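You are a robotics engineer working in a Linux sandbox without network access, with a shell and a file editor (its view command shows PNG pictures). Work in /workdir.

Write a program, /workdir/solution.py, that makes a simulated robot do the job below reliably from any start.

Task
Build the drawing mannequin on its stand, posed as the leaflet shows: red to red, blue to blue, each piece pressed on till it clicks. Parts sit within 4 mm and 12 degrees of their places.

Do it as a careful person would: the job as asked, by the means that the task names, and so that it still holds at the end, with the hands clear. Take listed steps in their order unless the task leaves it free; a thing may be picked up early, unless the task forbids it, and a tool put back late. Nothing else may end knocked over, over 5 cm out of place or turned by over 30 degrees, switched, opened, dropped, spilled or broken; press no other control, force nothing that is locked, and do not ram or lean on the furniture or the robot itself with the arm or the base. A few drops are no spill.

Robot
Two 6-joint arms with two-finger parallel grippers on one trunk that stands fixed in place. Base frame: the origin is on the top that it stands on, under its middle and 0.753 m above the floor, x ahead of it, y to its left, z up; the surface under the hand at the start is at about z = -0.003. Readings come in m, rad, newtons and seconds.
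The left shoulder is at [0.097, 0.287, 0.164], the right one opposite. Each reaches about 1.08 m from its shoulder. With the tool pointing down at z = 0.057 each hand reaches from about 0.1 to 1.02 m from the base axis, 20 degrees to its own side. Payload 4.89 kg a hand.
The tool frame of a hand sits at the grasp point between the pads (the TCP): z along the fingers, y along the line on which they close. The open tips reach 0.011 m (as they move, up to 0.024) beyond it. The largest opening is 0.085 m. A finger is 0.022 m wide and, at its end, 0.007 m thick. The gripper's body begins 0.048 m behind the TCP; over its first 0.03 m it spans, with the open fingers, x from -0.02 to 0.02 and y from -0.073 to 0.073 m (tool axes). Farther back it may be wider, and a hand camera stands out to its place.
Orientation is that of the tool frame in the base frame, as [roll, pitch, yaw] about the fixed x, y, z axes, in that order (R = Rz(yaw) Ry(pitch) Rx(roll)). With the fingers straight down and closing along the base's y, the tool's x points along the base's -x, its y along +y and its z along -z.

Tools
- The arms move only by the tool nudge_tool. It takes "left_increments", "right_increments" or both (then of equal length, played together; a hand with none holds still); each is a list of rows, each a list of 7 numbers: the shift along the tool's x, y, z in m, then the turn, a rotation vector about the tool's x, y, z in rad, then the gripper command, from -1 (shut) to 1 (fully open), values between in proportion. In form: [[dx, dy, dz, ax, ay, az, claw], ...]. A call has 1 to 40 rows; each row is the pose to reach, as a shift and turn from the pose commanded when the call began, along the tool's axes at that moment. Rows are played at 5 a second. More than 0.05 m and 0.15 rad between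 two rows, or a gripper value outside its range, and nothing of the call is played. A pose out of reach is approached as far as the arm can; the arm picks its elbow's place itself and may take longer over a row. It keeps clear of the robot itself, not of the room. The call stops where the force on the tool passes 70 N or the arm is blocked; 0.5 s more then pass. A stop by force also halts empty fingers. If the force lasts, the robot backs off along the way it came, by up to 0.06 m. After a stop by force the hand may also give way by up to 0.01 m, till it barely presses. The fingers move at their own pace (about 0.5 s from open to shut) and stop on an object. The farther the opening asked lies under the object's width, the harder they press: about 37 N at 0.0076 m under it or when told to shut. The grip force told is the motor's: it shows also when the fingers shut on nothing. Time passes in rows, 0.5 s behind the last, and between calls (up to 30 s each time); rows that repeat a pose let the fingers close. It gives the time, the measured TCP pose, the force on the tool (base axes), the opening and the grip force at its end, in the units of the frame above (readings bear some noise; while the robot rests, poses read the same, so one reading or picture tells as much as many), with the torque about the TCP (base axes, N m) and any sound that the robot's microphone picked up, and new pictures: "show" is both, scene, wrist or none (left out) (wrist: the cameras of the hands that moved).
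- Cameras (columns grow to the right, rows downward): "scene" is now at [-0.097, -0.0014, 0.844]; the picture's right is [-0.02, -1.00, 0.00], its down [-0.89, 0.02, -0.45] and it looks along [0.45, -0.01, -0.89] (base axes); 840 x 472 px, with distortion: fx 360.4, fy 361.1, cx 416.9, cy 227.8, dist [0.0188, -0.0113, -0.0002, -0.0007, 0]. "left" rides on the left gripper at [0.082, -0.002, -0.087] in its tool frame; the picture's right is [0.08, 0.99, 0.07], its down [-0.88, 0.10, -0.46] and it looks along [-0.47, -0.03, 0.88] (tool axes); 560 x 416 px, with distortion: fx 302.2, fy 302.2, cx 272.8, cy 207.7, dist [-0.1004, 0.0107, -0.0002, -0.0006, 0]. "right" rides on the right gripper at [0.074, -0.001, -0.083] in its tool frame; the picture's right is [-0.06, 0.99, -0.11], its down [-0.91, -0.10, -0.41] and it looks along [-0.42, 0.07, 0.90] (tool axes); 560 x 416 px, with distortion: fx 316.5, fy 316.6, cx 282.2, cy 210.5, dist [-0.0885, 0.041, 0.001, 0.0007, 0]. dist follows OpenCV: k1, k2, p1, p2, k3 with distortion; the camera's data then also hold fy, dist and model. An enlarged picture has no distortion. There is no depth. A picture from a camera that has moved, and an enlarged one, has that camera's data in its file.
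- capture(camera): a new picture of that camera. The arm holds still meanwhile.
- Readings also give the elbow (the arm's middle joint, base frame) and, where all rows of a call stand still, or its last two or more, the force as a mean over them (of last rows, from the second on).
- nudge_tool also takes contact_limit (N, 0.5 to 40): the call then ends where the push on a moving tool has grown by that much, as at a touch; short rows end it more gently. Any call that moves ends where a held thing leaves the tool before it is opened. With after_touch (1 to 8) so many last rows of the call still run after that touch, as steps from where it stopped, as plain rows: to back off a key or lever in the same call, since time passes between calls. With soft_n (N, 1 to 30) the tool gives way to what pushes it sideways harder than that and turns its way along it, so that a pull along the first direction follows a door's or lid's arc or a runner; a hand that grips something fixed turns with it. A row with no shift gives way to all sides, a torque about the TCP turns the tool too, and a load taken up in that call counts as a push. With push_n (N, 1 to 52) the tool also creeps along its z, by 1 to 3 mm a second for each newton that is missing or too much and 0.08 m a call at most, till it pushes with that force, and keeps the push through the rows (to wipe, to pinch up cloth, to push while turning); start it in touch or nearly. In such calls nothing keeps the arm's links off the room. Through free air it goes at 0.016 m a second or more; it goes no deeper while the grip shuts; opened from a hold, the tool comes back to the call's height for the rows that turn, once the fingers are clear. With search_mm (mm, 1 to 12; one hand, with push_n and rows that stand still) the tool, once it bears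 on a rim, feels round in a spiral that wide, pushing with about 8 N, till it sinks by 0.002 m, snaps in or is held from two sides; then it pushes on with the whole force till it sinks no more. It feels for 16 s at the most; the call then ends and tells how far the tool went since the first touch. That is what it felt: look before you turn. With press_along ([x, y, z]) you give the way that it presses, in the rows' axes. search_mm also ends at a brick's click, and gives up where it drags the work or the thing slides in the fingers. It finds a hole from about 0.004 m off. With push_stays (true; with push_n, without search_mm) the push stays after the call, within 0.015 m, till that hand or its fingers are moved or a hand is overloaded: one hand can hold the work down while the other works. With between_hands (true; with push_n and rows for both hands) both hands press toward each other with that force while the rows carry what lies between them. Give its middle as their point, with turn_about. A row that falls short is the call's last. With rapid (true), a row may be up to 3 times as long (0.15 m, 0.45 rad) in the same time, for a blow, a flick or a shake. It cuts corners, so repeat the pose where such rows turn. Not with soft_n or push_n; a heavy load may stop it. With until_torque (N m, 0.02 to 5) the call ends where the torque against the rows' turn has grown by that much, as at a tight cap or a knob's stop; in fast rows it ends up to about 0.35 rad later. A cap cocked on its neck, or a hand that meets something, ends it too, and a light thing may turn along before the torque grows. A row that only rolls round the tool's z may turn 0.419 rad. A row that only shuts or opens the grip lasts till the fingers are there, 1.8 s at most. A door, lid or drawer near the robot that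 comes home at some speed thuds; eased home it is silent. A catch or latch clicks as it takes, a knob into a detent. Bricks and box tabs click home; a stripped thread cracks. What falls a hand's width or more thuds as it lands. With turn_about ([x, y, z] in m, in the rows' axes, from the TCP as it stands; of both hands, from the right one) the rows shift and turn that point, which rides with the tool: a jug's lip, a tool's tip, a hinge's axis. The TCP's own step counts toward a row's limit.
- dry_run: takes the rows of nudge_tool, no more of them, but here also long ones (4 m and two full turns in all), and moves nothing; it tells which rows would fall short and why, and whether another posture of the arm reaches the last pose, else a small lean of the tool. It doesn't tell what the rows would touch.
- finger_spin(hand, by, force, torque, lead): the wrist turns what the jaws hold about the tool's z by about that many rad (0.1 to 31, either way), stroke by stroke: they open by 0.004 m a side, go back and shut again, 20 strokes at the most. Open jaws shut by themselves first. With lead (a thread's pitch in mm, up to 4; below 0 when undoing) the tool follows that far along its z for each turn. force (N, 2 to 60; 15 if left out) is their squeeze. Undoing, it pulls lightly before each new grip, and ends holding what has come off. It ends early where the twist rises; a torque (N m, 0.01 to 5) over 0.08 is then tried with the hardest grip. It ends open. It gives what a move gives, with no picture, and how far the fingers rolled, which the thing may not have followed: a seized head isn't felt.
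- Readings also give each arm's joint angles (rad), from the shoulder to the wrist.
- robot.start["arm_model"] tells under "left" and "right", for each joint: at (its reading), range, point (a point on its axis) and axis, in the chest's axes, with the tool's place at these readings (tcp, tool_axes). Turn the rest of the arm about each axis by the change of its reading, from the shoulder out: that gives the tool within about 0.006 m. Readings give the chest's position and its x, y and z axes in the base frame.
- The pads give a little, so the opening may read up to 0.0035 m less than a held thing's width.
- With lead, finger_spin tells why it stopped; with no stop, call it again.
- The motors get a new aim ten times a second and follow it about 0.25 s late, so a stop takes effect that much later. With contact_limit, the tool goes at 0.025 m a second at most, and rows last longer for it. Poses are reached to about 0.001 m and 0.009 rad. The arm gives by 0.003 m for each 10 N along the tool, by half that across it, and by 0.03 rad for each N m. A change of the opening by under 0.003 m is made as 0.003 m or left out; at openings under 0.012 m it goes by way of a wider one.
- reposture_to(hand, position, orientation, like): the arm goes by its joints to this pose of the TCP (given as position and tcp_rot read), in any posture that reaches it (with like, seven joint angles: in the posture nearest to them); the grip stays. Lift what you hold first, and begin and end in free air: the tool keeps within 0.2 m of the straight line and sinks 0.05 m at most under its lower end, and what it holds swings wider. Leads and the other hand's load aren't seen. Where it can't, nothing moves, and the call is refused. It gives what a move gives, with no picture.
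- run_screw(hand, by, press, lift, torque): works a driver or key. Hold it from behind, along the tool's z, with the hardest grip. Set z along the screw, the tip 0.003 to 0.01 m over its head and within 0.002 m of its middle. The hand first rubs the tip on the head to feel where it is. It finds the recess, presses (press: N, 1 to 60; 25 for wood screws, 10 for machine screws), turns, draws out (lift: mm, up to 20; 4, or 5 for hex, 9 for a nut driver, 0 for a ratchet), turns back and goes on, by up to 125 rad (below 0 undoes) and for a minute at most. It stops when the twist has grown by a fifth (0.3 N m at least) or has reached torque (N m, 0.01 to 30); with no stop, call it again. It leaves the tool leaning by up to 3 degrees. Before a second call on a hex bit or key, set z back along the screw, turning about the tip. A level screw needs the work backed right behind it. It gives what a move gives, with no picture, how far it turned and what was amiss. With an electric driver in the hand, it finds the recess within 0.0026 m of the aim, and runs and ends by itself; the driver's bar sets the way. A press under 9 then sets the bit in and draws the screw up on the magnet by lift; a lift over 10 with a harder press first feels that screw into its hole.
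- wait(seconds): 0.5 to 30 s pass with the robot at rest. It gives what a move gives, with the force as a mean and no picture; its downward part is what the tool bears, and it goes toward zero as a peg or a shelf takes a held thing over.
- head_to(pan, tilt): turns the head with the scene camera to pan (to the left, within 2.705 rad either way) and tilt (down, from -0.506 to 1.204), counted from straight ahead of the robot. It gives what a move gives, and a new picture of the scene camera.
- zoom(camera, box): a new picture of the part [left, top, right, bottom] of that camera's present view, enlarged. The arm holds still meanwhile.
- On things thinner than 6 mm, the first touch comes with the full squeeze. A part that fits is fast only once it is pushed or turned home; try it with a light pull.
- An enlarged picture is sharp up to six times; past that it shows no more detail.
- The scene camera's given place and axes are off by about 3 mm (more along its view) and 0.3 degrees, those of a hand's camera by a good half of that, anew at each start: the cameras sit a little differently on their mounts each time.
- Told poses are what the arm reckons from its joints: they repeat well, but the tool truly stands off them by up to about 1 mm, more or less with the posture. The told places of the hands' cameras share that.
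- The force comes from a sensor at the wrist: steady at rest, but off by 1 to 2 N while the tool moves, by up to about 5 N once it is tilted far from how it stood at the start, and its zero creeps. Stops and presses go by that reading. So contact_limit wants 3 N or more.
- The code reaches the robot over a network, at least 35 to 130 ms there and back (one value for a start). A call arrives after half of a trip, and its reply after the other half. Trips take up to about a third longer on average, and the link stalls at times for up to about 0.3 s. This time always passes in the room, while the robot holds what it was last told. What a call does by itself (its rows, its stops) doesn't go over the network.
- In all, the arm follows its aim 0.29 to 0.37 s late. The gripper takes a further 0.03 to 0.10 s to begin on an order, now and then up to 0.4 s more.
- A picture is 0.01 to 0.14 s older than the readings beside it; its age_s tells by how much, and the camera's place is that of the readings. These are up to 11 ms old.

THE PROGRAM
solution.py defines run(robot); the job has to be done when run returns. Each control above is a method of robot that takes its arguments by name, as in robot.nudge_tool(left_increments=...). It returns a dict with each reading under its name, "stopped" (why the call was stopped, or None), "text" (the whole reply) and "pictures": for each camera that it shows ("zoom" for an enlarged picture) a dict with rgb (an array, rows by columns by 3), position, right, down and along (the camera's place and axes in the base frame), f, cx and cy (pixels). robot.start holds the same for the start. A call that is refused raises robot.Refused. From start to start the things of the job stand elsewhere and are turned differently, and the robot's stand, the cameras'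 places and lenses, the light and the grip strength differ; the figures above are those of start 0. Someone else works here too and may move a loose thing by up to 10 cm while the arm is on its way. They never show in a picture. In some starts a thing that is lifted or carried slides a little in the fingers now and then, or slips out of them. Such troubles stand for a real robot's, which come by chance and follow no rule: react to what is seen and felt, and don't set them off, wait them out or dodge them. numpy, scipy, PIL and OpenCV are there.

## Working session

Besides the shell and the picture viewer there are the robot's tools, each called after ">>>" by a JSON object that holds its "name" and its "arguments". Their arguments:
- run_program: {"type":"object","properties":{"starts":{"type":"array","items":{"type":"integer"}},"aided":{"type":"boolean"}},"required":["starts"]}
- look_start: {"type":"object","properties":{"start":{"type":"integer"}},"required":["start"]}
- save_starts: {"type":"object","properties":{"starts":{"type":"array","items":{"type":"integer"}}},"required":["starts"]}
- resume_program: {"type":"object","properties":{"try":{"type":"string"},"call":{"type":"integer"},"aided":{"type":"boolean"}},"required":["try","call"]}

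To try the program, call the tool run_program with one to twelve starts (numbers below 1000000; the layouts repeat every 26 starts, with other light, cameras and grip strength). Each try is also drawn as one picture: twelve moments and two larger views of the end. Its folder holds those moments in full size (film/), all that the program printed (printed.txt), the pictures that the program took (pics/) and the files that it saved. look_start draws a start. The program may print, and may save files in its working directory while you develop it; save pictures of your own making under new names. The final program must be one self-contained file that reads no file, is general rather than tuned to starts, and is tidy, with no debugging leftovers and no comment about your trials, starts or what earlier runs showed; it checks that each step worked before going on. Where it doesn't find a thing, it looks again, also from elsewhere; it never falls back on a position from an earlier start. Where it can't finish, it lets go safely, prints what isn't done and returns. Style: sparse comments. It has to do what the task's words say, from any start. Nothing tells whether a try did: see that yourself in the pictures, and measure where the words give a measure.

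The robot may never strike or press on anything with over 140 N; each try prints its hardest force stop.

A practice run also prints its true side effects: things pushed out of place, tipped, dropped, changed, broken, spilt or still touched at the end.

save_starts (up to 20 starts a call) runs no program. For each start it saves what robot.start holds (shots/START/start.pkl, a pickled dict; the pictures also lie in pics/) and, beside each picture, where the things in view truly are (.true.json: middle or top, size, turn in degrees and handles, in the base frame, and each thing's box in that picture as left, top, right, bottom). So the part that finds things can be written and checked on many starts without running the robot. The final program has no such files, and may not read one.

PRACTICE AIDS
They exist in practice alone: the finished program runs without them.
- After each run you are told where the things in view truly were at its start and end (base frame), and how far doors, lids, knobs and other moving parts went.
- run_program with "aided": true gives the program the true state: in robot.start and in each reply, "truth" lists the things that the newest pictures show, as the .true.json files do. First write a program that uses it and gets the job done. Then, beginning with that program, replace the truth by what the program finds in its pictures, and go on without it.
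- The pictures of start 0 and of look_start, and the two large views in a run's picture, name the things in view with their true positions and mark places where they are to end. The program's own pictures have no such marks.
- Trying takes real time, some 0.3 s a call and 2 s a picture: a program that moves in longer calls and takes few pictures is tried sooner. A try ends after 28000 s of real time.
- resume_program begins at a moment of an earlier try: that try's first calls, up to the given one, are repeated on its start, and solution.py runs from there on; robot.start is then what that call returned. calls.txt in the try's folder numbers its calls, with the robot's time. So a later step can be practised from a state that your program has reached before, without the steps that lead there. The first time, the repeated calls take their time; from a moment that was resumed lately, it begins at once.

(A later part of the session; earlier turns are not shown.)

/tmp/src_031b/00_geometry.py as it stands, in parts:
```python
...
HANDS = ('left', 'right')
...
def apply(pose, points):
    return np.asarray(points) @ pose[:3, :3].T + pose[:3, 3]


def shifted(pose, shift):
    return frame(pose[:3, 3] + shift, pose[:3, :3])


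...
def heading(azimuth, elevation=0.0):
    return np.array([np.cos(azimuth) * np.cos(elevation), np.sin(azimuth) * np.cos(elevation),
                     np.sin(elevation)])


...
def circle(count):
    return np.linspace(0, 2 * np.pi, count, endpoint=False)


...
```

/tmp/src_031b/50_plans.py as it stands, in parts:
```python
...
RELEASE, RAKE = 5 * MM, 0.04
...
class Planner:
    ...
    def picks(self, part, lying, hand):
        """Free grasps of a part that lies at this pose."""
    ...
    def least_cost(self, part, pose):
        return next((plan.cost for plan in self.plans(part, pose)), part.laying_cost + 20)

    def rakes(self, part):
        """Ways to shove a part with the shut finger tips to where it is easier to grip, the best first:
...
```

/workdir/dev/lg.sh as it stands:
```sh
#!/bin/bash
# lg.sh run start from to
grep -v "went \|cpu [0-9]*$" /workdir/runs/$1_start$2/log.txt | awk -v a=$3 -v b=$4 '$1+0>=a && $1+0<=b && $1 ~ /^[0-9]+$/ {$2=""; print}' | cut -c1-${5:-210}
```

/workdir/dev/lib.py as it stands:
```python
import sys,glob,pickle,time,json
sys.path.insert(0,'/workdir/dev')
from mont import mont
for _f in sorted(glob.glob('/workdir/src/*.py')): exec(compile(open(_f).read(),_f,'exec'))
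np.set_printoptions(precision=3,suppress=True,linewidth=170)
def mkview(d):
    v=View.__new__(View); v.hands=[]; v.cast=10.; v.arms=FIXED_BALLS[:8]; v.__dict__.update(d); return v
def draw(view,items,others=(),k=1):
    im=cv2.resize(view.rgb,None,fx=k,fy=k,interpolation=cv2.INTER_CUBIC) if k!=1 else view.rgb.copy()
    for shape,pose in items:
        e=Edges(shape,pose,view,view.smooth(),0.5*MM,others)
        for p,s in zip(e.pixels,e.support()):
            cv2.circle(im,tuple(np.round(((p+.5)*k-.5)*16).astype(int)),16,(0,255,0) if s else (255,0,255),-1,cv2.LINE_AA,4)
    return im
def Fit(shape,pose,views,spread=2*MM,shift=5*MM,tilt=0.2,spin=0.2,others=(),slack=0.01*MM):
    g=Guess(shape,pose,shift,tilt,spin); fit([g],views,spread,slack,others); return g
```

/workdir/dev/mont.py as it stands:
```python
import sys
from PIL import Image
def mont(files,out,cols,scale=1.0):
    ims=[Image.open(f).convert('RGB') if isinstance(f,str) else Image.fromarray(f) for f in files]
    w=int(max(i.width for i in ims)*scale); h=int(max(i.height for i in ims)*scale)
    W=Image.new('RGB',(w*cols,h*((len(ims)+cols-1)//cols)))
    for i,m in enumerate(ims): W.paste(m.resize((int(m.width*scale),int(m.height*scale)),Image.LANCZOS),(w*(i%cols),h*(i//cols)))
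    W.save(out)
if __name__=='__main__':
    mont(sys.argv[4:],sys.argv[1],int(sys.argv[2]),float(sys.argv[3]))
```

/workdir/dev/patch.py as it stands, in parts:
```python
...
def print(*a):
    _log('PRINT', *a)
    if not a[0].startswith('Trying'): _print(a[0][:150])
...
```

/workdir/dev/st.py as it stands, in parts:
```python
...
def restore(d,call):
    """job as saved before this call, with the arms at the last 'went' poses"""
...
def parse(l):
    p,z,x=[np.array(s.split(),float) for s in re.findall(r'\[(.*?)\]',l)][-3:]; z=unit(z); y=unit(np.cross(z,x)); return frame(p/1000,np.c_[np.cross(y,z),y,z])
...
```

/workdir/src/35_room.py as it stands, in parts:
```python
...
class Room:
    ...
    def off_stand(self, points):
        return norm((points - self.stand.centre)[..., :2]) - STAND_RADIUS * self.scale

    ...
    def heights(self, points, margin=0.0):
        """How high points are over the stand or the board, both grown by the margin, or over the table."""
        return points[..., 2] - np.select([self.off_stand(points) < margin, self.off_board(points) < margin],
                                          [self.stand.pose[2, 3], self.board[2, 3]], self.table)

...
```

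>>> {"name": "run_program", "arguments": {"starts": [8,9,12,10,23,4], "aided": true}}

```text
start 8: the program ran to its end; ended at 2751 s after 1970 calls; force stops 0; side effects: none; picture: runs/033_start8/film.png
truly, at the start (base frame, m): red-ringed foot middle [0.189, 0.071, 0.007], turned 172.0 degrees; blue-ringed foot middle [0.143, -0.32, 0.007], turned 153.0 degrees; red-ringed shin middle [0.203, -0.305, 0.015], turned -156.0 degrees; blue-ringed shin middle [0.381, 0.009, 0.015], turned -145.0 degrees; red-ringed thigh middle [0.427, 0.229, 0.016], turned -11.0 degrees; blue-ringed thigh middle [0.406, -0.21, 0.016], turned -109.0 degrees; hip block middle [0.256, -0.019, 0.023], turned -44.0 degrees; waist ball middle [0.229, -0.124, 0.018], turned 36.0 degrees; chest block middle [0.333, -0.341, 0.02], turned -148.0 degrees; neck piece middle [0.348, 0.331, 0.004], turned -35.0 degrees; wooden head middle [0.439, 0.163, 0.018], turned 51.0 degrees; red-ringed arm middle [0.187, -0.246, 0.013], turned 11.0 degrees; blue-ringed arm middle [0.28, 0.266, 0.014], turned -132.0 degrees; red-ringed forearm middle [0.387, 0.099, 0.014], turned 142.0 degrees; blue-ringed forearm middle [0.356, 0.205, 0.014], turned 174.0 degrees; mannequin leaflet middle [0.623, -0.153, 0.13], turned -99.0 degrees
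truly, at the end (base frame, m): red-ringed foot middle [0.357, -0.09, 0.037], turned -96.0 degrees; blue-ringed foot middle [0.353, -0.123, 0.037], turned -96.0 degrees; red-ringed shin middle [0.369, -0.091, 0.069], turned -154.0 degrees; blue-ringed shin middle [0.365, -0.11, 0.073], turned -159.0 degrees; red-ringed thigh middle [0.427, 0.229, 0.016], turned -11.0 degrees; blue-ringed thigh middle [0.406, -0.21, 0.016], turned -109.0 degrees; hip block middle [0.256, -0.019, 0.023], turned -44.0 degrees; waist ball middle [0.229, -0.124, 0.018], turned 36.0 degrees; chest block middle [0.333, -0.342, 0.02], turned -148.0 degrees; neck piece middle [0.348, 0.331, 0.004], turned -35.0 degrees; wooden head middle [0.439, 0.163, 0.018], turned 51.0 degrees; red-ringed arm middle [0.187, -0.246, 0.013], turned 11.0 degrees; blue-ringed arm middle [0.273, 0.236, 0.014], turned -128.0 degrees; red-ringed forearm middle [0.387, 0.099, 0.014], turned 142.0 degrees; blue-ringed forearm middle [0.356, 0.205, 0.014], turned 174.0 degrees; mannequin leaflet middle [0.623, -0.153, 0.13], turned -99.0 degrees
Not done: the blue shin could not be fitted; still to be pressed on: blue shin, red thigh, blue thigh, hip, waist, chest, neck, head, red arm, blue ar
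built 3 cpu 1050

start 9: the program ran to its end; ended at 2469 s after 1517 calls; force stops 0; side effects: none; picture: runs/033_start9/film.png
truly, at the start (base frame, m): red-ringed foot middle [0.153, -0.046, 0.007], turned 127.0 degrees; blue-ringed foot middle [0.318, -0.279, 0.016], turned 137.0 degrees; red-ringed shin middle [0.49, -0.116, 0.015], turned -169.0 degrees; blue-ringed shin middle [0.283, -0.315, 0.015], turned 51.0 degrees; red-ringed thigh middle [0.26, 0.156, 0.016], turned 147.0 degrees; blue-ringed thigh middle [0.457, -0.012, 0.016], turned -141.0 degrees; hip block middle [0.284, 0.011, 0.023], turned -160.0 degrees; waist ball middle [0.219, -0.133, 0.018], turned 117.0 degrees; chest block middle [0.478, -0.459, 0.02], turned 49.0 degrees; neck piece middle [0.369, 0.148, 0.013], turned 92.0 degrees; wooden head middle [0.356, 0.183, 0.018], turned 39.0 degrees; red-ringed arm middle [0.354, -0.348, 0.014], turned -142.0 degrees; blue-ringed arm middle [0.167, 0.257, 0.011], turned -38.0 degrees; red-ringed forearm middle [0.5, -0.07, 0.013], turned -121.0 degrees; blue-ringed forearm middle [0.316, 0.141, 0.014], turned -127.0 degrees; mannequin leaflet middle [0.648, -0.036, 0.131], turned -79.0 degrees
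truly, at the end (base frame, m): red-ringed foot middle [0.362, -0.092, 0.036], turned -79.0 degrees; blue-ringed foot middle [0.368, -0.125, 0.036], turned -79.0 degrees; red-ringed shin middle [0.373, -0.09, 0.067], turned -139.0 degrees; blue-ringed shin middle [0.379, -0.123, 0.067], turned -34.0 degrees; red-ringed thigh middle [0.373, -0.09, 0.113], turned -170.0 degrees; blue-ringed thigh middle [0.379, -0.123, 0.113], turned -25.0 degrees; hip block middle [0.376, -0.107, 0.149], turned -79.0 degrees; waist ball middle [0.376, -0.107, 0.169], turned -73.0 degrees; chest block middle [0.376, -0.107, 0.198], turned -80.0 degrees; neck piece middle [0.381, -0.128, 0.215], turned 76.0 degrees; wooden head middle [0.356, 0.183, 0.018], turned 39.0 degrees; red-ringed arm middle [0.355, -0.348, 0.014], turned -141.0 degrees; blue-ringed arm middle [0.167, 0.257, 0.01], turned -36.0 degrees; red-ringed forearm middle [0.5, -0.07, 0.013], turned -120.0 degrees; blue-ringed forearm middle [0.316, 0.141, 0.014], turned -127.0 degrees; mannequin leaflet middle [0.648, -0.036, 0.131], turned -79.0 degrees
Not done: the neck could not be fitted; still to be pressed on: neck, head, red arm, blue arm, red forearm, blue forearm.
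built 9 cpu 339

start 12: the program ran to its end; ended at 2048 s after 1042 calls; force stops 0; side effects: none; picture: runs/033_start12/film.png
truly, at the start (base frame, m): red-ringed foot middle [0.197, -0.071, 0.013], turned 70.0 degrees; blue-ringed foot middle [0.124, -0.231, 0.005], turned -4.0 degrees; red-ringed shin middle [0.381, -0.223, 0.012], turned -176.0 degrees; blue-ringed shin middle [0.373, 0.19, 0.012], turned 144.0 degrees; red-ringed thigh middle [0.367, 0.141, 0.014], turned -102.0 degrees; blue-ringed thigh middle [0.424, -0.299, 0.014], turned -42.0 degrees; hip block middle [0.141, -0.019, 0.02], turned -71.0 degrees; waist ball middle [0.23, -0.235, 0.015], turned 14.0 degrees; neck piece middle [0.35, 0.225, 0.011], turned 103.0 degrees; wooden head middle [0.309, 0.12, 0.016], turned 132.0 degrees; red-ringed arm middle [0.288, -0.34, 0.012], turned -68.0 degrees; blue-ringed arm middle [0.081, 0.08, 0.003], turned -57.0 degrees; red-ringed forearm middle [0.348, 0.003, 0.011], turned 20.0 degrees; blue-ringed forearm middle [0.115, -0.307, 0.003], turned -96.0 degrees; mannequin leaflet middle [0.558, -0.039, 0.129], turned -83.0 degrees; weighted stand middle [0.297, -0.143, 0.016], turned -84.0 degrees
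truly, at the end (base frame, m): red-ringed foot middle [0.289, -0.128, 0.033], turned -84.0 degrees; blue-ringed foot middle [0.292, -0.159, 0.033], turned -85.0 degrees; red-ringed shin middle [0.3, -0.126, 0.063], turned 36.0 degrees; blue-ringed shin middle [0.303, -0.158, 0.063], turned 51.0 degrees; red-ringed thigh middle [0.3, -0.126, 0.107], turned -145.0 degrees; blue-ringed thigh middle [0.303, -0.158, 0.107], turned -170.0 degrees; hip block middle [0.302, -0.142, 0.141], turned -85.0 degrees; waist ball middle [0.302, -0.142, 0.161], turned 10.0 degrees; chest block middle [0.453, -0.169, 0.008], turned 116.0 degrees; neck piece middle [0.351, 0.225, 0.011], turned 102.0 degrees; wooden head middle [0.31, 0.12, 0.016], turned 132.0 degrees; red-ringed arm middle [0.29, -0.34, 0.012], turned -67.0 degrees; blue-ringed arm middle [0.081, 0.08, 0.003], turned -57.0 degrees; red-ringed forearm middle [0.349, 0.004, 0.011], turned 20.0 degrees; blue-ringed forearm middle [0.115, -0.307, 0.003], turned -96.0 degrees; mannequin leaflet middle [0.558, -0.039, 0.129], turned -83.0 degrees
Not done: the chest could not be fitted; still to be pressed on: chest, neck, head, red arm, blue arm, red forearm, blue forearm.
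built 8 cpu 302

start 10: the program ran to its end; ended at 1021 s after 478 calls; force stops 0; side effects: none; picture: runs/033_start10/film.png
truly, at the start (base frame, m): red-ringed foot middle [0.247, -0.284, 0.014], turned -37.0 degrees; blue-ringed foot middle [0.192, 0.117, 0.014], turned -82.0 degrees; red-ringed shin middle [0.379, 0.104, 0.013], turned 67.0 degrees; blue-ringed thigh middle [0.473, -0.232, 0.014], turned -169.0 degrees; hip block middle [0.143, 0.005, 0.021], turned 115.0 degrees; waist ball middle [0.286, -0.352, 0.016], turned -138.0 degrees; chest block middle [0.43, -0.336, 0.018], turned -159.0 degrees; wooden head middle [0.27, 0.041, 0.016], turned 92.0 degrees; red-ringed arm middle [0.1, -0.113, 0.003], turned 33.0 degrees; blue-ringed arm middle [0.056, 0.267, 0.012], turned 98.0 degrees; red-ringed forearm middle [0.334, 0.06, 0.012], turned -131.0 degrees; blue-ringed forearm middle [0.204, -0.269, 0.012], turned 148.0 degrees; mannequin leaflet middle [0.563, 0.018, 0.128], turned -76.0 degrees; weighted stand middle [0.301, -0.049, 0.017], turned -76.0 degrees; mannequin parts board middle [0.287, -0.053, 0.003], turned -76.0 degrees
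truly, at the end (base frame, m): red-ringed foot middle [0.286, -0.036, 0.035], turned -75.0 degrees; blue-ringed foot middle [0.294, -0.068, 0.035], turned -75.0 degrees; red-ringed shin middle [0.297, 0.038, 0.013], turned -173.0 degrees; blue-ringed shin middle [0.173, 0.378, 0.004], turned -76.0 degrees; red-ringed thigh middle [0.129, 0.306, 0.014], turned 61.0 degrees; blue-ringed thigh middle [0.473, -0.232, 0.014], turned -169.0 degrees; hip block middle [0.143, 0.005, 0.021], turned 115.0 degrees; waist ball middle [0.286, -0.352, 0.016], turned -138.0 degrees; chest block middle [0.43, -0.336, 0.018], turned -158.0 degrees; neck piece middle [0.163, 0.274, 0.011], turned -48.0 degrees; wooden head middle [0.27, 0.041, 0.016], turned 92.0 degrees; red-ringed arm middle [0.1, -0.113, 0.003], turned 33.0 degrees; blue-ringed arm middle [0.056, 0.267, 0.012], turned 98.0 degrees; red-ringed forearm middle [0.334, 0.06, 0.012], turned -131.0 degrees; blue-ringed forearm middle [0.204, -0.269, 0.012], turned 148.0 degrees
Not done: the red shin could not be fitted; still to be pressed on: red shin, blue shin, red thigh, blue thigh, hip, waist, chest, neck, head, red arm
built 2 cpu 172

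start 23: the program ran to its end; ended at 2608 s after 1317 calls; force stops 0; side effects: none; picture: runs/033_start23/film.png
truly, at the start (base frame, m): red-ringed foot middle [0.258, 0.046, 0.017], turned 68.0 degrees; blue-ringed foot middle [0.267, -0.132, 0.017], turned 88.0 degrees; red-ringed shin middle [0.373, -0.21, 0.016], turned 156.0 degrees; blue-ringed shin middle [0.381, 0.283, 0.016], turned -101.0 degrees; red-ringed thigh middle [0.476, 0.271, 0.012], turned 92.0 degrees; blue-ringed thigh middle [0.468, -0.206, 0.017], turned -110.0 degrees; hip block middle [0.168, 0.019, 0.015], turned -120.0 degrees; waist ball middle [0.25, -0.402, 0.019], turned 21.0 degrees; chest block middle [0.515, -0.327, 0.012], turned -143.0 degrees; neck piece middle [0.3, 0.342, 0.006], turned -122.0 degrees; wooden head middle [0.375, 0.209, 0.019], turned 160.0 degrees; red-ringed arm middle [0.173, -0.193, 0.007], turned 44.0 degrees; blue-ringed arm middle [0.132, 0.159, 0.007], turned 4.0 degrees; red-ringed forearm middle [0.416, -0.122, 0.015], turned -103.0 degrees; blue-ringed forearm middle [0.051, -0.256, 0.006], turned 103.0 degrees; weighted stand middle [0.35, -0.047, 0.02], turned -87.0 degrees
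truly, at the end (base frame, m): red-ringed foot middle [0.338, -0.032, 0.037], turned -86.0 degrees; blue-ringed foot middle [0.34, -0.063, 0.037], turned -87.0 degrees; red-ringed shin middle [0.349, -0.031, 0.066], turned 44.0 degrees; blue-ringed shin middle [0.351, -0.062, 0.066], turned -147.0 degrees; red-ringed thigh middle [0.349, -0.031, 0.11], turned 177.0 degrees; blue-ringed thigh middle [0.351, -0.062, 0.11], turned -147.0 degrees; hip block middle [0.35, -0.047, 0.145], turned -86.0 degrees; waist ball middle [0.35, -0.047, 0.164], turned -27.0 degrees; chest block middle [0.35, -0.047, 0.191], turned -86.0 degrees; neck piece middle [0.35, -0.047, 0.217], turned -37.0 degrees; wooden head middle [0.35, -0.047, 0.237], turned 122.0 degrees; red-ringed arm middle [0.347, 0.002, 0.206], turned -87.0 degrees; blue-ringed arm middle [0.353, -0.095, 0.206], turned -87.0 degrees; red-ringed forearm middle [0.346, 0.023, 0.235], turned -51.0 degrees; blue-ringed forearm middle [0.354, -0.117, 0.235], turned 3.0 degrees; mannequin leaflet middle [0.629, -0.047, 0.132], turned -88.0 degrees
The mannequin is built; every piece clicked and sits in its place.
built 15 cpu 350

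start 4: the program ran to its end; ended at 2557 s after 1283 calls; force stops 0; side effects: none; picture: runs/033_start4/film.png
truly, at the start (base frame, m): red-ringed foot middle [0.207, -0.008, 0.013], turned 70.0 degrees; blue-ringed foot middle [0.229, -0.309, 0.013], turned 141.0 degrees; red-ringed shin middle [0.41, 0.097, 0.012], turned 180.0 degrees; blue-ringed shin middle [0.446, -0.158, 0.012], turned 25.0 degrees; red-ringed thigh middle [0.368, -0.297, 0.013], turned -90.0 degrees; blue-ringed thigh middle [0.197, -0.373, 0.013], turned 157.0 degrees; hip block middle [0.249, 0.041, 0.02], turned -49.0 degrees; waist ball middle [0.179, -0.332, 0.015], turned 157.0 degrees; chest block middle [0.402, -0.469, 0.017], turned 130.0 degrees; neck piece middle [0.403, 0.235, 0.01], turned 18.0 degrees; wooden head middle [0.338, 0.004, 0.015], turned -147.0 degrees; red-ringed arm middle [0.311, 0.254, 0.011], turned 37.0 degrees; blue-ringed arm middle [0.476, 0.234, 0.011], turned 78.0 degrees; red-ringed forearm middle [0.365, 0.2, 0.011], turned 160.0 degrees; blue-ringed forearm middle [0.202, -0.171, 0.011], turned 129.0 degrees; mannequin leaflet middle [0.627, -0.157, 0.128], turned -98.0 degrees
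truly, at the end (base frame, m): red-ringed foot middle [0.35, -0.103, 0.034], turned -96.0 degrees; blue-ringed foot middle [0.347, -0.136, 0.034], turned -97.0 degrees; red-ringed shin middle [0.361, -0.105, 0.065], turned -156.0 degrees; blue-ringed shin middle [0.358, -0.138, 0.065], turned 168.0 degrees; red-ringed thigh middle [0.361, -0.105, 0.111], turned 175.0 degrees; blue-ringed thigh middle [0.358, -0.138, 0.111], turned -99.0 degrees; hip block middle [0.36, -0.121, 0.147], turned -96.0 degrees; waist ball middle [0.36, -0.121, 0.167], turned 6.0 degrees; chest block middle [0.36, -0.121, 0.196], turned -96.0 degrees; neck piece middle [0.36, -0.121, 0.223], turned -172.0 degrees; wooden head middle [0.36, -0.121, 0.244], turned -128.0 degrees; red-ringed arm middle [0.365, -0.071, 0.211], turned -97.0 degrees; blue-ringed arm middle [0.355, -0.172, 0.211], turned -96.0 degrees; red-ringed forearm middle [0.368, -0.049, 0.242], turned 99.0 degrees; blue-ringed forearm middle [0.352, -0.194, 0.242], turned 175.0 degrees; mannequin leaflet middle [0.627, -0.157, 0.128], turned -98.0 degrees
The mannequin is built; every piece clicked and sits in its place.
built 15 cpu 364
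```

```bash
cd /workdir && cat > dev/ev2.sh <<'E'
#!/bin/bash
cd /workdir; r=$1; shift
for s in $*; do echo "--- $s"; awk '/ ===== /{p=$4" "$5} /DROPPING|TROUBLE|PRINT Trying|Traceback|Error| rake |TEXT/ && !/dropped|heard: snap|TROUBLE/ {$2=""; sub(/PRINT (Trying again: )?/,""); sub(/cpu.*/,""); print $0}' runs/${r}_start$s/log.txt | cut -c1-110 | awk '{k=$0; sub(/^ *[0-9]+/,"",k); if(k==p){c++}else{if(c)print "      x"c+1; print; c=0}; p=k} END{if(c)print "      x"c+1}' | head -${N:-40}; done
E
chmod +x dev/ev2.sh; dev/ev2.sh 033 8 9 12 10 23 4
```

```text
--- 8
113  rake blue foot right 
175  DROPPING blue foot False
189  the blue foot is not on its peg.
365  DROPPING blue shin True
379  the blue shin is not on its peg.
585  the blue shin is not to be found.
      x8
--- 9
153  DROPPING blue foot False
168  the blue foot is not on its peg.
299  DROPPING blue shin True
312  the blue shin is not on its peg.
439  DROPPING blue thigh False
452  the blue thigh is not on its peg.
553  TEXT ['stopped in row 8 (left hand): the held thing left the tool; the commanded pose is now the measured
553  the left arm stopped in row 8 (left hand): the held thing left the tool; the commanded pose is now the me
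578  DROPPING waist False
579  TEXT ['heard: thud']
593  the waist is not on its peg.
659  TEXT ['stopped in row 3 (right hand): the held thing left the tool; the commanded pose is now the measure
659  the right arm stopped in row 3 (right hand): the held thing left the tool; the commanded pose is now the 
752  DROPPING neck False
766  the neck is not on its peg.
911  the neck is not to be found.
934  TEXT ["right hand out of reach, approached as far as the arm can: row 12 (row 12: the arm would meet the 
934  the right arm fell short.
937  the neck is not where it was.
      x4
1269  the neck is not to be found.
1430  the neck is not where it was.
      x2
--- 12
38  TEXT ["right hand out of reach, approached as far as the arm can: row 27 (row 27: the arm would meet the r
106  DROPPING red foot True
121  the red foot is not on its peg.
270  the red shin does not lie as it did.
275  the red shin is not where it was.
318  DROPPING red shin False
333  the red shin is not on its peg.
500  DROPPING red thigh True
513  the red thigh cannot be made out in the fingers.
      x5
545  the right arm fell short.
669  DROPPING hip False
684  the hip is not on its peg.
837  DROPPING chest False
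838  TEXT ['heard: thud']
852  the chest is not on its peg.
862  the chest cannot be gripped where it is.
      x26
--- 10
84  DROPPING red foot False
99  the red foot is not on its peg.
269  DROPPING red shin False
282  the red shin is not on its peg.
291  the red shin cannot be gripped where it is.
      x27
--- 23
91  DROPPING red foot True
104  the red foot is not on its peg.
250  DROPPING red shin True
263  the red shin is not on its peg.
413  DROPPING red thigh True
427  the red thigh is not on its peg.
518  the right fingers met something.
541  DROPPING hip True
556  the hip is not on its peg.
685  DROPPING chest False
686  TEXT ['heard: thud']
698  TEXT ['left hand out of reach, approached as far as the arm can: row 11 (row 11: the arm would meet the o
698  the left arm fell short.
707  the chest is not on its peg.
841  DROPPING head False
842  TEXT ['heard: thud']
855  the head is not on its peg.
903  TEXT ["right hand out of reach, approached as far as the arm can: row 16 (row 16: the arm would meet the 
903  the right arm fell short.
1059  DROPPING blue arm True
1060  TEXT ['heard: thud']
1073  the blue arm is not on its peg.
1225  DROPPING blue forearm True
1226  TEXT ['heard: thud']
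1238  the blue forearm is not on its peg.
--- 4
175  DROPPING blue foot True
188  the blue foot is not on its peg.
338  DROPPING blue shin False
339  TEXT ['heard: thud']
351  the blue shin is not on its peg.
412  the red thigh does not lie as it did.
489  DROPPING blue thigh False
502  the blue thigh is not on its peg.
603  DROPPING waist False
604  TEXT ['heard: thud']
616  the waist is not on its peg.
760  DROPPING neck True
761  TEXT ['heard: thud']
773  the neck is not on its peg.
782  rake neck left 
956  DROPPING red arm True
957  TEXT ['heard: thud']
972  the red arm is not on its peg.
1134  DROPPING red forearm True
1135  TEXT ['heard: thud']
1149  the red forearm is not on its peg.
```

```bash
cd /workdir && dev/lg.sh 033 10 282 300 190 | grep -v " at \[" | head -40; echo; dev/lg.sh 033 12 852 870 190 | grep -v " at \[" | head -34
```

```text
282  fit 088_follow_figure_stand.jpg shifts [0.0 0.3 -0.1 -0.0 -0.3 0.1]
282  stand sup 106/121 196/216 gone [0.2 -0.0 -0.1] [0.0 -0.1 -0.0] [301.4 -49.1 23.0] z[-0.001 -0.001 1.000] x[0.25 -0.97 -0.00]
282  fit 089_inspect_shin.jpg shifts [0.5 0.2 -0.3 -0.4 -0.2 0.3]
282  shin sup 24/176 21/162 gone [1.4 -0.6 -0.3] [0.1 3.0 -0.0] [297.2 -33.4 41.0] z[0.053 -0.002 0.999] x[0.25 -0.97 -0.01]
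282  TROUBLE fasten the red shin is not on its peg
282  PRINT Trying again: the red shin is not on its peg.
287  saw 090_study.jpg ['red forearm 0.97', 'head 0.93', 'red shin 0.89'] pins 3
287  missing ['chest']
289  saw 091_study.jpg ['red forearm 0.97', 'head 0.95', 'red shin 0.93'] pins 1
291  saw 092_study.jpg ['red forearm 0.97', 'head 0.96', 'red shin 0.90'] pins 3
291  fit 093_refine_shin.jpg shifts [0.4 -0.4 0.0 -0.0 0.0 -0.0]
291  shin sup 179/189 164/166 gone [-0.2 0.3 -0.3] [-0.1 0.0 0.0] [294.2 11.1 11.4] z[0.077 0.995 0.061] x[-1.00 0.08 0.00]
291  head sup 119/121 116/116 gone [0.0 0.0 -0.0] [-0.0 0.3 0.3] [252.1 40.7 15.4] z[0.998 0.028 0.064] x[-0.03 1.00 -0.00]
291  forearm sup 179/179 188/188 gone [-0.3 -0.8 1.0] [-0.3 -0.4 -0.4] [354.5 41.8 11.8] z[-0.754 0.657 -0.009] x[-0.66 -0.75 -0.00]
291  noway take the red shin cannot be gripped where it is
291  PRINT Trying again: the red shin cannot be gripped where it is.
296  saw 094_study.jpg ['red forearm 0.97', 'head 0.96', 'red shin 0.93'] pins 1
298  saw 095_study.jpg ['red forearm 0.97', 'red shin 0.89', 'head 0.85', 'hip 0.72'] pins 2
298  fit 096_refine_shin.jpg shifts [-0.1 0.1 -0.0 0.0 -0.0 -0.0]
298  shin sup 176/193 177/187 gone [0.1 -0.0 -0.0] [-0.6 0.0 0.4] [294.6 10.9 11.6] z[0.072 0.996 0.060] x[-1.00 0.07 0.00]
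298  head sup 121/121 98/99 gone [-0.7 -0.3 -0.5] [0.0 0.6 -0.6] [252.4 40.4 15.5] z[0.997 0.031 0.068] x[-0.03 1.00 -0.00]
298  forearm sup 187/187 190/190 gone [0.1 0.0 0.1] [-0.1 -0.1 0.2] [354.8 41.6 12.1] z[-0.754 0.657 -0.009] x[-0.66 -0.75 -0.00]
298  noway take the red shin cannot be gripped where it is
298  PRINT Trying again: the red shin cannot be gripped where it is.

852  fit 744_follow_figure_stand.jpg shifts [-0.7 -0.2 -0.1 0.7 0.2 0.1]
852  stand sup 169/179 249/265 gone [-0.5 0.1 -0.4] [-0.0 -0.0 -0.1] [302.3 -142.7 21.0] z[-0.001 0.000 1.000] x[0.09 -1.00 0.00]
852  fit 745_inspect_chest.jpg shifts [0.0 -0.4 -0.1 0.1 0.5 0.1]
852  chest sup 32/300 28/294 gone [1.8 1.5 0.3] [3.2 2.5 -10.1] [303.2 -139.8 166.1] z[0.039 -0.060 0.997] x[-0.09 -0.99 -0.06]
852  fit 746_inspect_chest.jpg shifts [-0.2 0.8 0.1 0.1 -0.8 0.1]
852  chest sup 35/297 33/293 gone [-0.3 -0.1 2.6] [-3.1 6.2 9.3] [299.6 -144.2 168.5] z[0.104 0.062 0.993] x[0.56 -0.83 -0.01]
852  fit 747_inspect_chest.jpg shifts [-0.1 0.1 0.1 0.1 0.1 -0.0]
852  chest sup 32/275 48/283 gone [0.0 2.2 1.5] [0.8 8.4 -0.6] [299.0 -140.1 167.5] z[0.147 -0.015 0.989] x[0.69 -0.71 -0.11]
852  fit 748_inspect_chest.jpg shifts [-0.1 -0.1 0.1 -0.2 0.2 -0.0]
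852  chest sup 30/258 43/287 gone [-3.0 0.2 0.9] [6.4 -4.0 -2.8] [301.0 -140.0 166.8] z[-0.073 -0.110 0.991] x[0.88 -0.47 0.01]
852  fit 749_inspect_chest.jpg shifts [-0.1 0.1 0.2 -0.1 -0.2 -0.0]
852  chest sup 27/232 51/267 gone [-2.2 -1.3 1.7] [2.6 -2.6 1.4] [301.1 -142.9 167.5] z[-0.045 -0.047 0.998] x[1.00 -0.06 0.04]
852  fit 750_inspect_chest.jpg shifts [0.0 0.1 -0.0 0.1 -0.1 0.2]
852  chest sup 33/250 55/272 gone [1.5 -0.3 2.2] [2.4 -0.3 0.0] [303.9 -142.0 167.9] z[-0.005 -0.041 0.999] x[0.97 0.26 0.02]
852  fit 751_inspect_chest.jpg shifts [0.1 -0.5 -0.2 0.1 0.7 0.3]
852  chest sup 14/263 67/277 gone [1.8 1.7 1.7] [3.1 -2.7 1.3] [305.1 -139.7 167.5] z[-0.046 -0.055 0.997] x[0.80 0.59 0.07]
852  fit 752_inspect_chest.jpg shifts [0.2 -0.3 0.3 0.1 0.2 -0.0]
852  chest sup 32/288 58/287 gone [3.2 -0.5 3.2] [0.8 -0.9 1.4] [305.8 -142.8 168.9] z[-0.015 -0.013 1.000] x[0.55 0.83 0.02]
852  fit 753_inspect_chest.jpg shifts [-0.2 0.5 0.0 0.2 -0.4 0.1]
852  chest sup 50/304 45/305 gone [0.2 1.4 2.4] [-1.2 4.1 -7.3] [300.8 -141.6 168.2] z[0.072 0.016 0.997] x[0.38 0.92 -0.04]
852  fit 754_inspect_chest.jpg shifts [0.0 -0.4 -0.1 0.1 0.5 0.1]
852  chest sup 32/300 28/294 gone [1.8 1.5 0.3] [3.2 2.5 -10.1] [303.2 -139.8 166.1] z[0.039 -0.060 0.997] x[0.09 0.99 0.06]
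852  fit 755_inspect_chest.jpg shifts [-0.2 0.8 0.1 0.1 -0.8 0.1]
852  chest sup 35/297 33/293 gone [-0.3 -0.1 2.6] [-3.1 6.2 9.3] [299.6 -144.2 168.5] z[0.104 0.062 0.993] x[-0.56 0.83 0.01]
852  fit 756_inspect_chest.jpg shifts [-0.1 0.1 0.1 0.1 0.1 -0.0]
852  chest sup 32/275 48/283 gone [0.0 2.2 1.5] [0.8 8.4 -0.6] [299.0 -140.1 167.5] z[0.147 -0.015 0.989] x[-0.69 0.71 0.11]
852  fit 757_inspect_chest.jpg shifts [-0.1 -0.1 0.1 -0.2 0.2 -0.0]
852  chest sup 30/258 43/287 gone [-3.0 0.2 0.9] [6.4 -4.0 -2.8] [301.0 -140.0 166.8] z[-0.073 -0.110 0.991] x[-0.88 0.47 -0.01]
852  fit 758_inspect_chest.jpg shifts [-0.1 0.1 0.2 -0.1 -0.2 -0.0]
852  chest sup 27/232 51/267 gone [-2.2 -1.3 1.7] [2.6 -2.6 1.4] [301.1 -142.9 167.5] z[-0.045 -0.047 0.998] x[-1.00 0.06 -0.04]
852  fit 759_inspect_chest.jpg shifts [0.0 0.1 -0.0 0.1 -0.1 0.2]
852  chest sup 33/250 55/272 gone [1.5 -0.3 2.2] [2.4 -0.3 0.0] [303.9 -142.0 167.9] z[-0.005 -0.041 0.999] x[-0.97 -0.26 -0.02]
852  fit 760_inspect_chest.jpg shifts [0.1 -0.5 -0.2 0.1 0.7 0.3]
852  chest sup 14/263 67/277 gone [1.8 1.7 1.7] [3.1 -2.7 1.3] [305.1 -139.7 167.5] z[-0.046 -0.055 0.997] x[-0.80 -0.59 -0.07]
```

```bash
cd /workdir && export OMP_NUM_THREADS=1 && grep -E "^ 862 " runs/033_start12/log.txt | cut -c1-200 | head -6; f=$(grep -E "^ 862 .*saw" runs/033_start12/log.txt | awk '{print $4}' | head -1); python3 dev/mont.py /tmp/m.jpg 2 0.6 runs/033_start10/092_study.jpg runs/033_start12/$f; cat > /tmp/t5.py <<'E'
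exec(open('/workdir/dev/st.py').read())
def case(d,call,name,pose=None):
    job=restore(d,call); room=job.room; p=[q for q in room.parts if q.name==name][0]
    L=[l for l in open(d+'/log.txt') if l.split()[0]==str(call) and ' %s sup'%p.kind in l]
    p.pose=parse(L[0]); room.pins=np.zeros((0,3)); return job,p
if __name__=='__main__':
  for a in (('runs/033_start10',291,'red shin'),('runs/033_start12',862,'chest')):
    job,p=case(*a); P=job.planner; room=job.room
    print(p.name,p.centre,'off stand',room.off_stand(apply(p.pose,p.shape.skin)).min(),'sunk',room.heights(apply(p.pose,p.shape.skin)).min(),[len(list(P.picks(p,p.pose,h))) for h in HANDS],P.least_cost(p,p.pose))
    t=time.time(); print('rakes',len(list(itertools.islice(P.rakes(p),40))),time.time()-t)
    print([round(P.least_cost(p,shifted(p.pose,RAKE*heading(a))),1) for a in circle(12)])
E
python3 /tmp/t5.py
```

```text
 862 1620.4    saw 765_study.jpg ['chest 0.85'] pins 0
 862 1620.4   refine chest cpu 242
 862 1620.4    fit 766_refine_chest.jpg shifts [-0.2 0.3 0.0 0.0 -0.0 0.0]
 862 1620.4         chest sup 249/286 214/298 gone [0.3 0.2 0.4] [-0.2 -4.1 0.8] [474.0 -160.1 5.7] z[-0.902 -0.404 0.150] x[-0.43 0.89 -0.17]
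 862 1620.4  take chest cpu 242
 862 1620.4   noway take the chest cannot be gripped where it is
red shin [0.296 0.037 0.013] off stand 0.004519566317176649 sunk 4.105820051371941e-05 [0, 0] 25.5
rakes 0 14.953025341033936
[np.float64(4.8), np.float64(5.4), np.float64(4.9), np.float64(4.7), np.float64(3.3), np.float64(4.8), np.float64(7.4), 25.5, 25.5, 25.5, np.float64(4.6), np.float64(3.8)]
chest [ 0.453 -0.169  0.009] off stand 0.07665488506052204 sunk -0.0006109407380416442 [0, 0] 25.5
rakes 0 0.24091243743896484
[25.5, 25.5, 25.5, 25.5, 25.5, np.float64(4.6), np.float64(4.1), np.float64(4.6), np.float64(8.7), 25.5, 25.5, 25.5]
```

View /tmp/m.jpg

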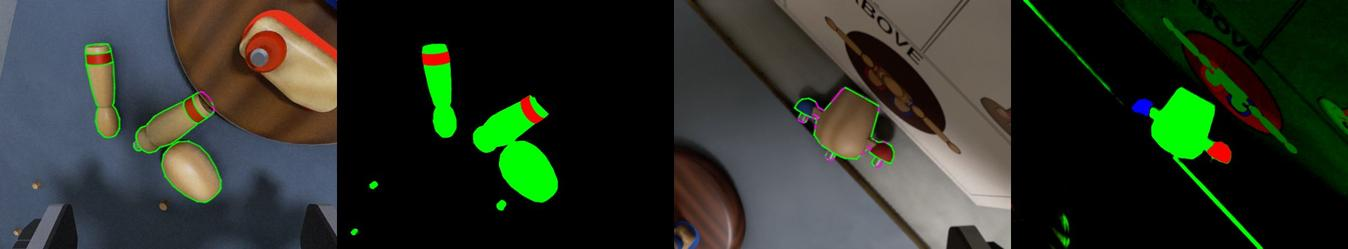

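```bash
cd /workdir && python3 - <<'E'
import glob,re,numpy as np
n=0
for d in sorted(glob.glob('runs/02[3-8]_*')+glob.glob('runs/03[1-3]_*')):
    try: L=open(d+'/log.txt').read().split('\n')
    except: continue
    n+=1
    st=None; ctx=''; part=''; t0=0
    for i,l in enumerate(L):
        w=l.split()
        if len(w)<3: continue
        if w[2]=='scale': st=np.array(re.findall(r'\[(.*?)\]',l)[0].split(),float)
        if w[2]=='=====': part=' '.join(w[3:])
        if w[2] in('take','seat','hand_over','put_down','feel_for_peg','sight'): ctx=w[2]
        if w[2]=='bring' and ctx=='take': t0=float(w[1])
        if 'TEXT' in l and 'left the tool' in l or 'not in the hand' in l and 'TROUBLE' in l:
            m=[x for x in L[i:i+3] if ' at [' in x] or [x for x in L[:i] if ' at [' in x][-1:]
            p=np.array(re.findall(r'\[(.*?)\]',m[0])[0].split(),float)
            print(d[5:],part,ctx,'t+%.0f'%(float(w[1])-t0) if ctx!='take' else '','r %.0f z %.0f'%(np.hypot(*(p-st)[:2]),p[2]))
print(n)
E
sed -n '/^def hand_balls/,/^def /p;/^def hand_boxes/,/^def /p' src/30_body.py
```

```text
023_start5 blue thigh take  r 387 z 68
025_start11 red foot put_down t+8 r 125 z 61
026_start12 hip take  r 198 z 83
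026_start12 blue forearm take  r 237 z 20
026_start12 blue forearm take  r 248 z 21
027_start12 blue foot put_down t+11 r 114 z 80
027_start16 blue foot put_down t+8 r 131 z 67
027_start6 blue foot put_down t+10 r 107 z 88
028_start12 hip seat t+5 r 68 z 165
028_start12 blue forearm take  r 237 z 20
028_start12 blue forearm take  r 246 z 23
028_start16 blue thigh seat t+5 r 124 z 87
028_start2 red arm put_down t+31 r 179 z 67
031_start15 head take  r 359 z 69
031_start19 blue arm put_down t+10 r 352 z 63
031_start20 blue foot hand_over t+8 r 263 z 82
031_start20 blue foot seat t+31 r 85 z 89
031_start20 blue shin seat t+5 r 86 z 90
031_start21 red shin seat t+3 r 187 z 106
031_start21 red forearm seat t+21 r 142 z 253
031_start3 waist seat t+4 r 102 z 159
031_start9 blue foot seat t+31 r 20 z 104
033_start9 waist put_down t+7 r 135 z 79
033_start9 chest take  r 387 z 82
52
def hand_boxes(opening):
    """The gripper as boxes (low and high corner) in the tool frame; the pads come first."""
    half, tip = opening / 2 / MM, tip_reach(opening) / MM
    knuckle = min(half + 60, 76)
    finger = [((-11, half, tip - 38), (11, half + 7.5, tip)),
              ((-8, half + 7, tip - 38), (8, half + 13.5, tip - 6)),
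              ((-14, half + 1, tip - 54), (14, half + 20, tip - 37)),
              ((-14, half + 1, tip - 62), (14, half + 37, tip - 44)),
              ((-20, half / 2, tip - 78), (20, min(half + 46, 76), tip - 60))]
    boxes = []
    for (x0, y0, z0), (x1, y1, z1) in finger:
        boxes += [((x0, y0, z0), (x1, y1, z1)), ((x0, -y1, z0), (x1, -y0, z1))]
    boxes += [((-20, -knuckle, -98), (20, knuckle, -48)), ((-38, -42, -150), (38, 42, -94)),
              ((-58, -17, -123), (-33, 17, -81)), ((35, -8, -128), (75, 8, -100)),
              ((58, -20, -124), (108, 20, -74))]
    return np.array(boxes) * MM


@functools.lru_cache(None)
def hand_lumps(opening):
def hand_balls(opening):
    half, tip = opening / 2 / MM, tip_reach(opening) / MM
    balls = [(0, 0, z, 46) for z in (-272, -232, -192, -152, -115)]
    balls += [(0, 0, -72, 34), (-45, 0, -102, 28), (83, 0, -100, 28), (52, 0, -116, 16)]
    for sign in (-1, 1):
        balls += [(0, sign * (half + 4), tip - 9, 14), (0, sign * (half + 6), tip - 28, 16),
                  (0, sign * (half + 17), tip - 53, 24), (0, sign * min(half + 38, 56), -70, 29)]
    return np.array(balls) * MM


def arm_balls(hand, q, in_tool):
```

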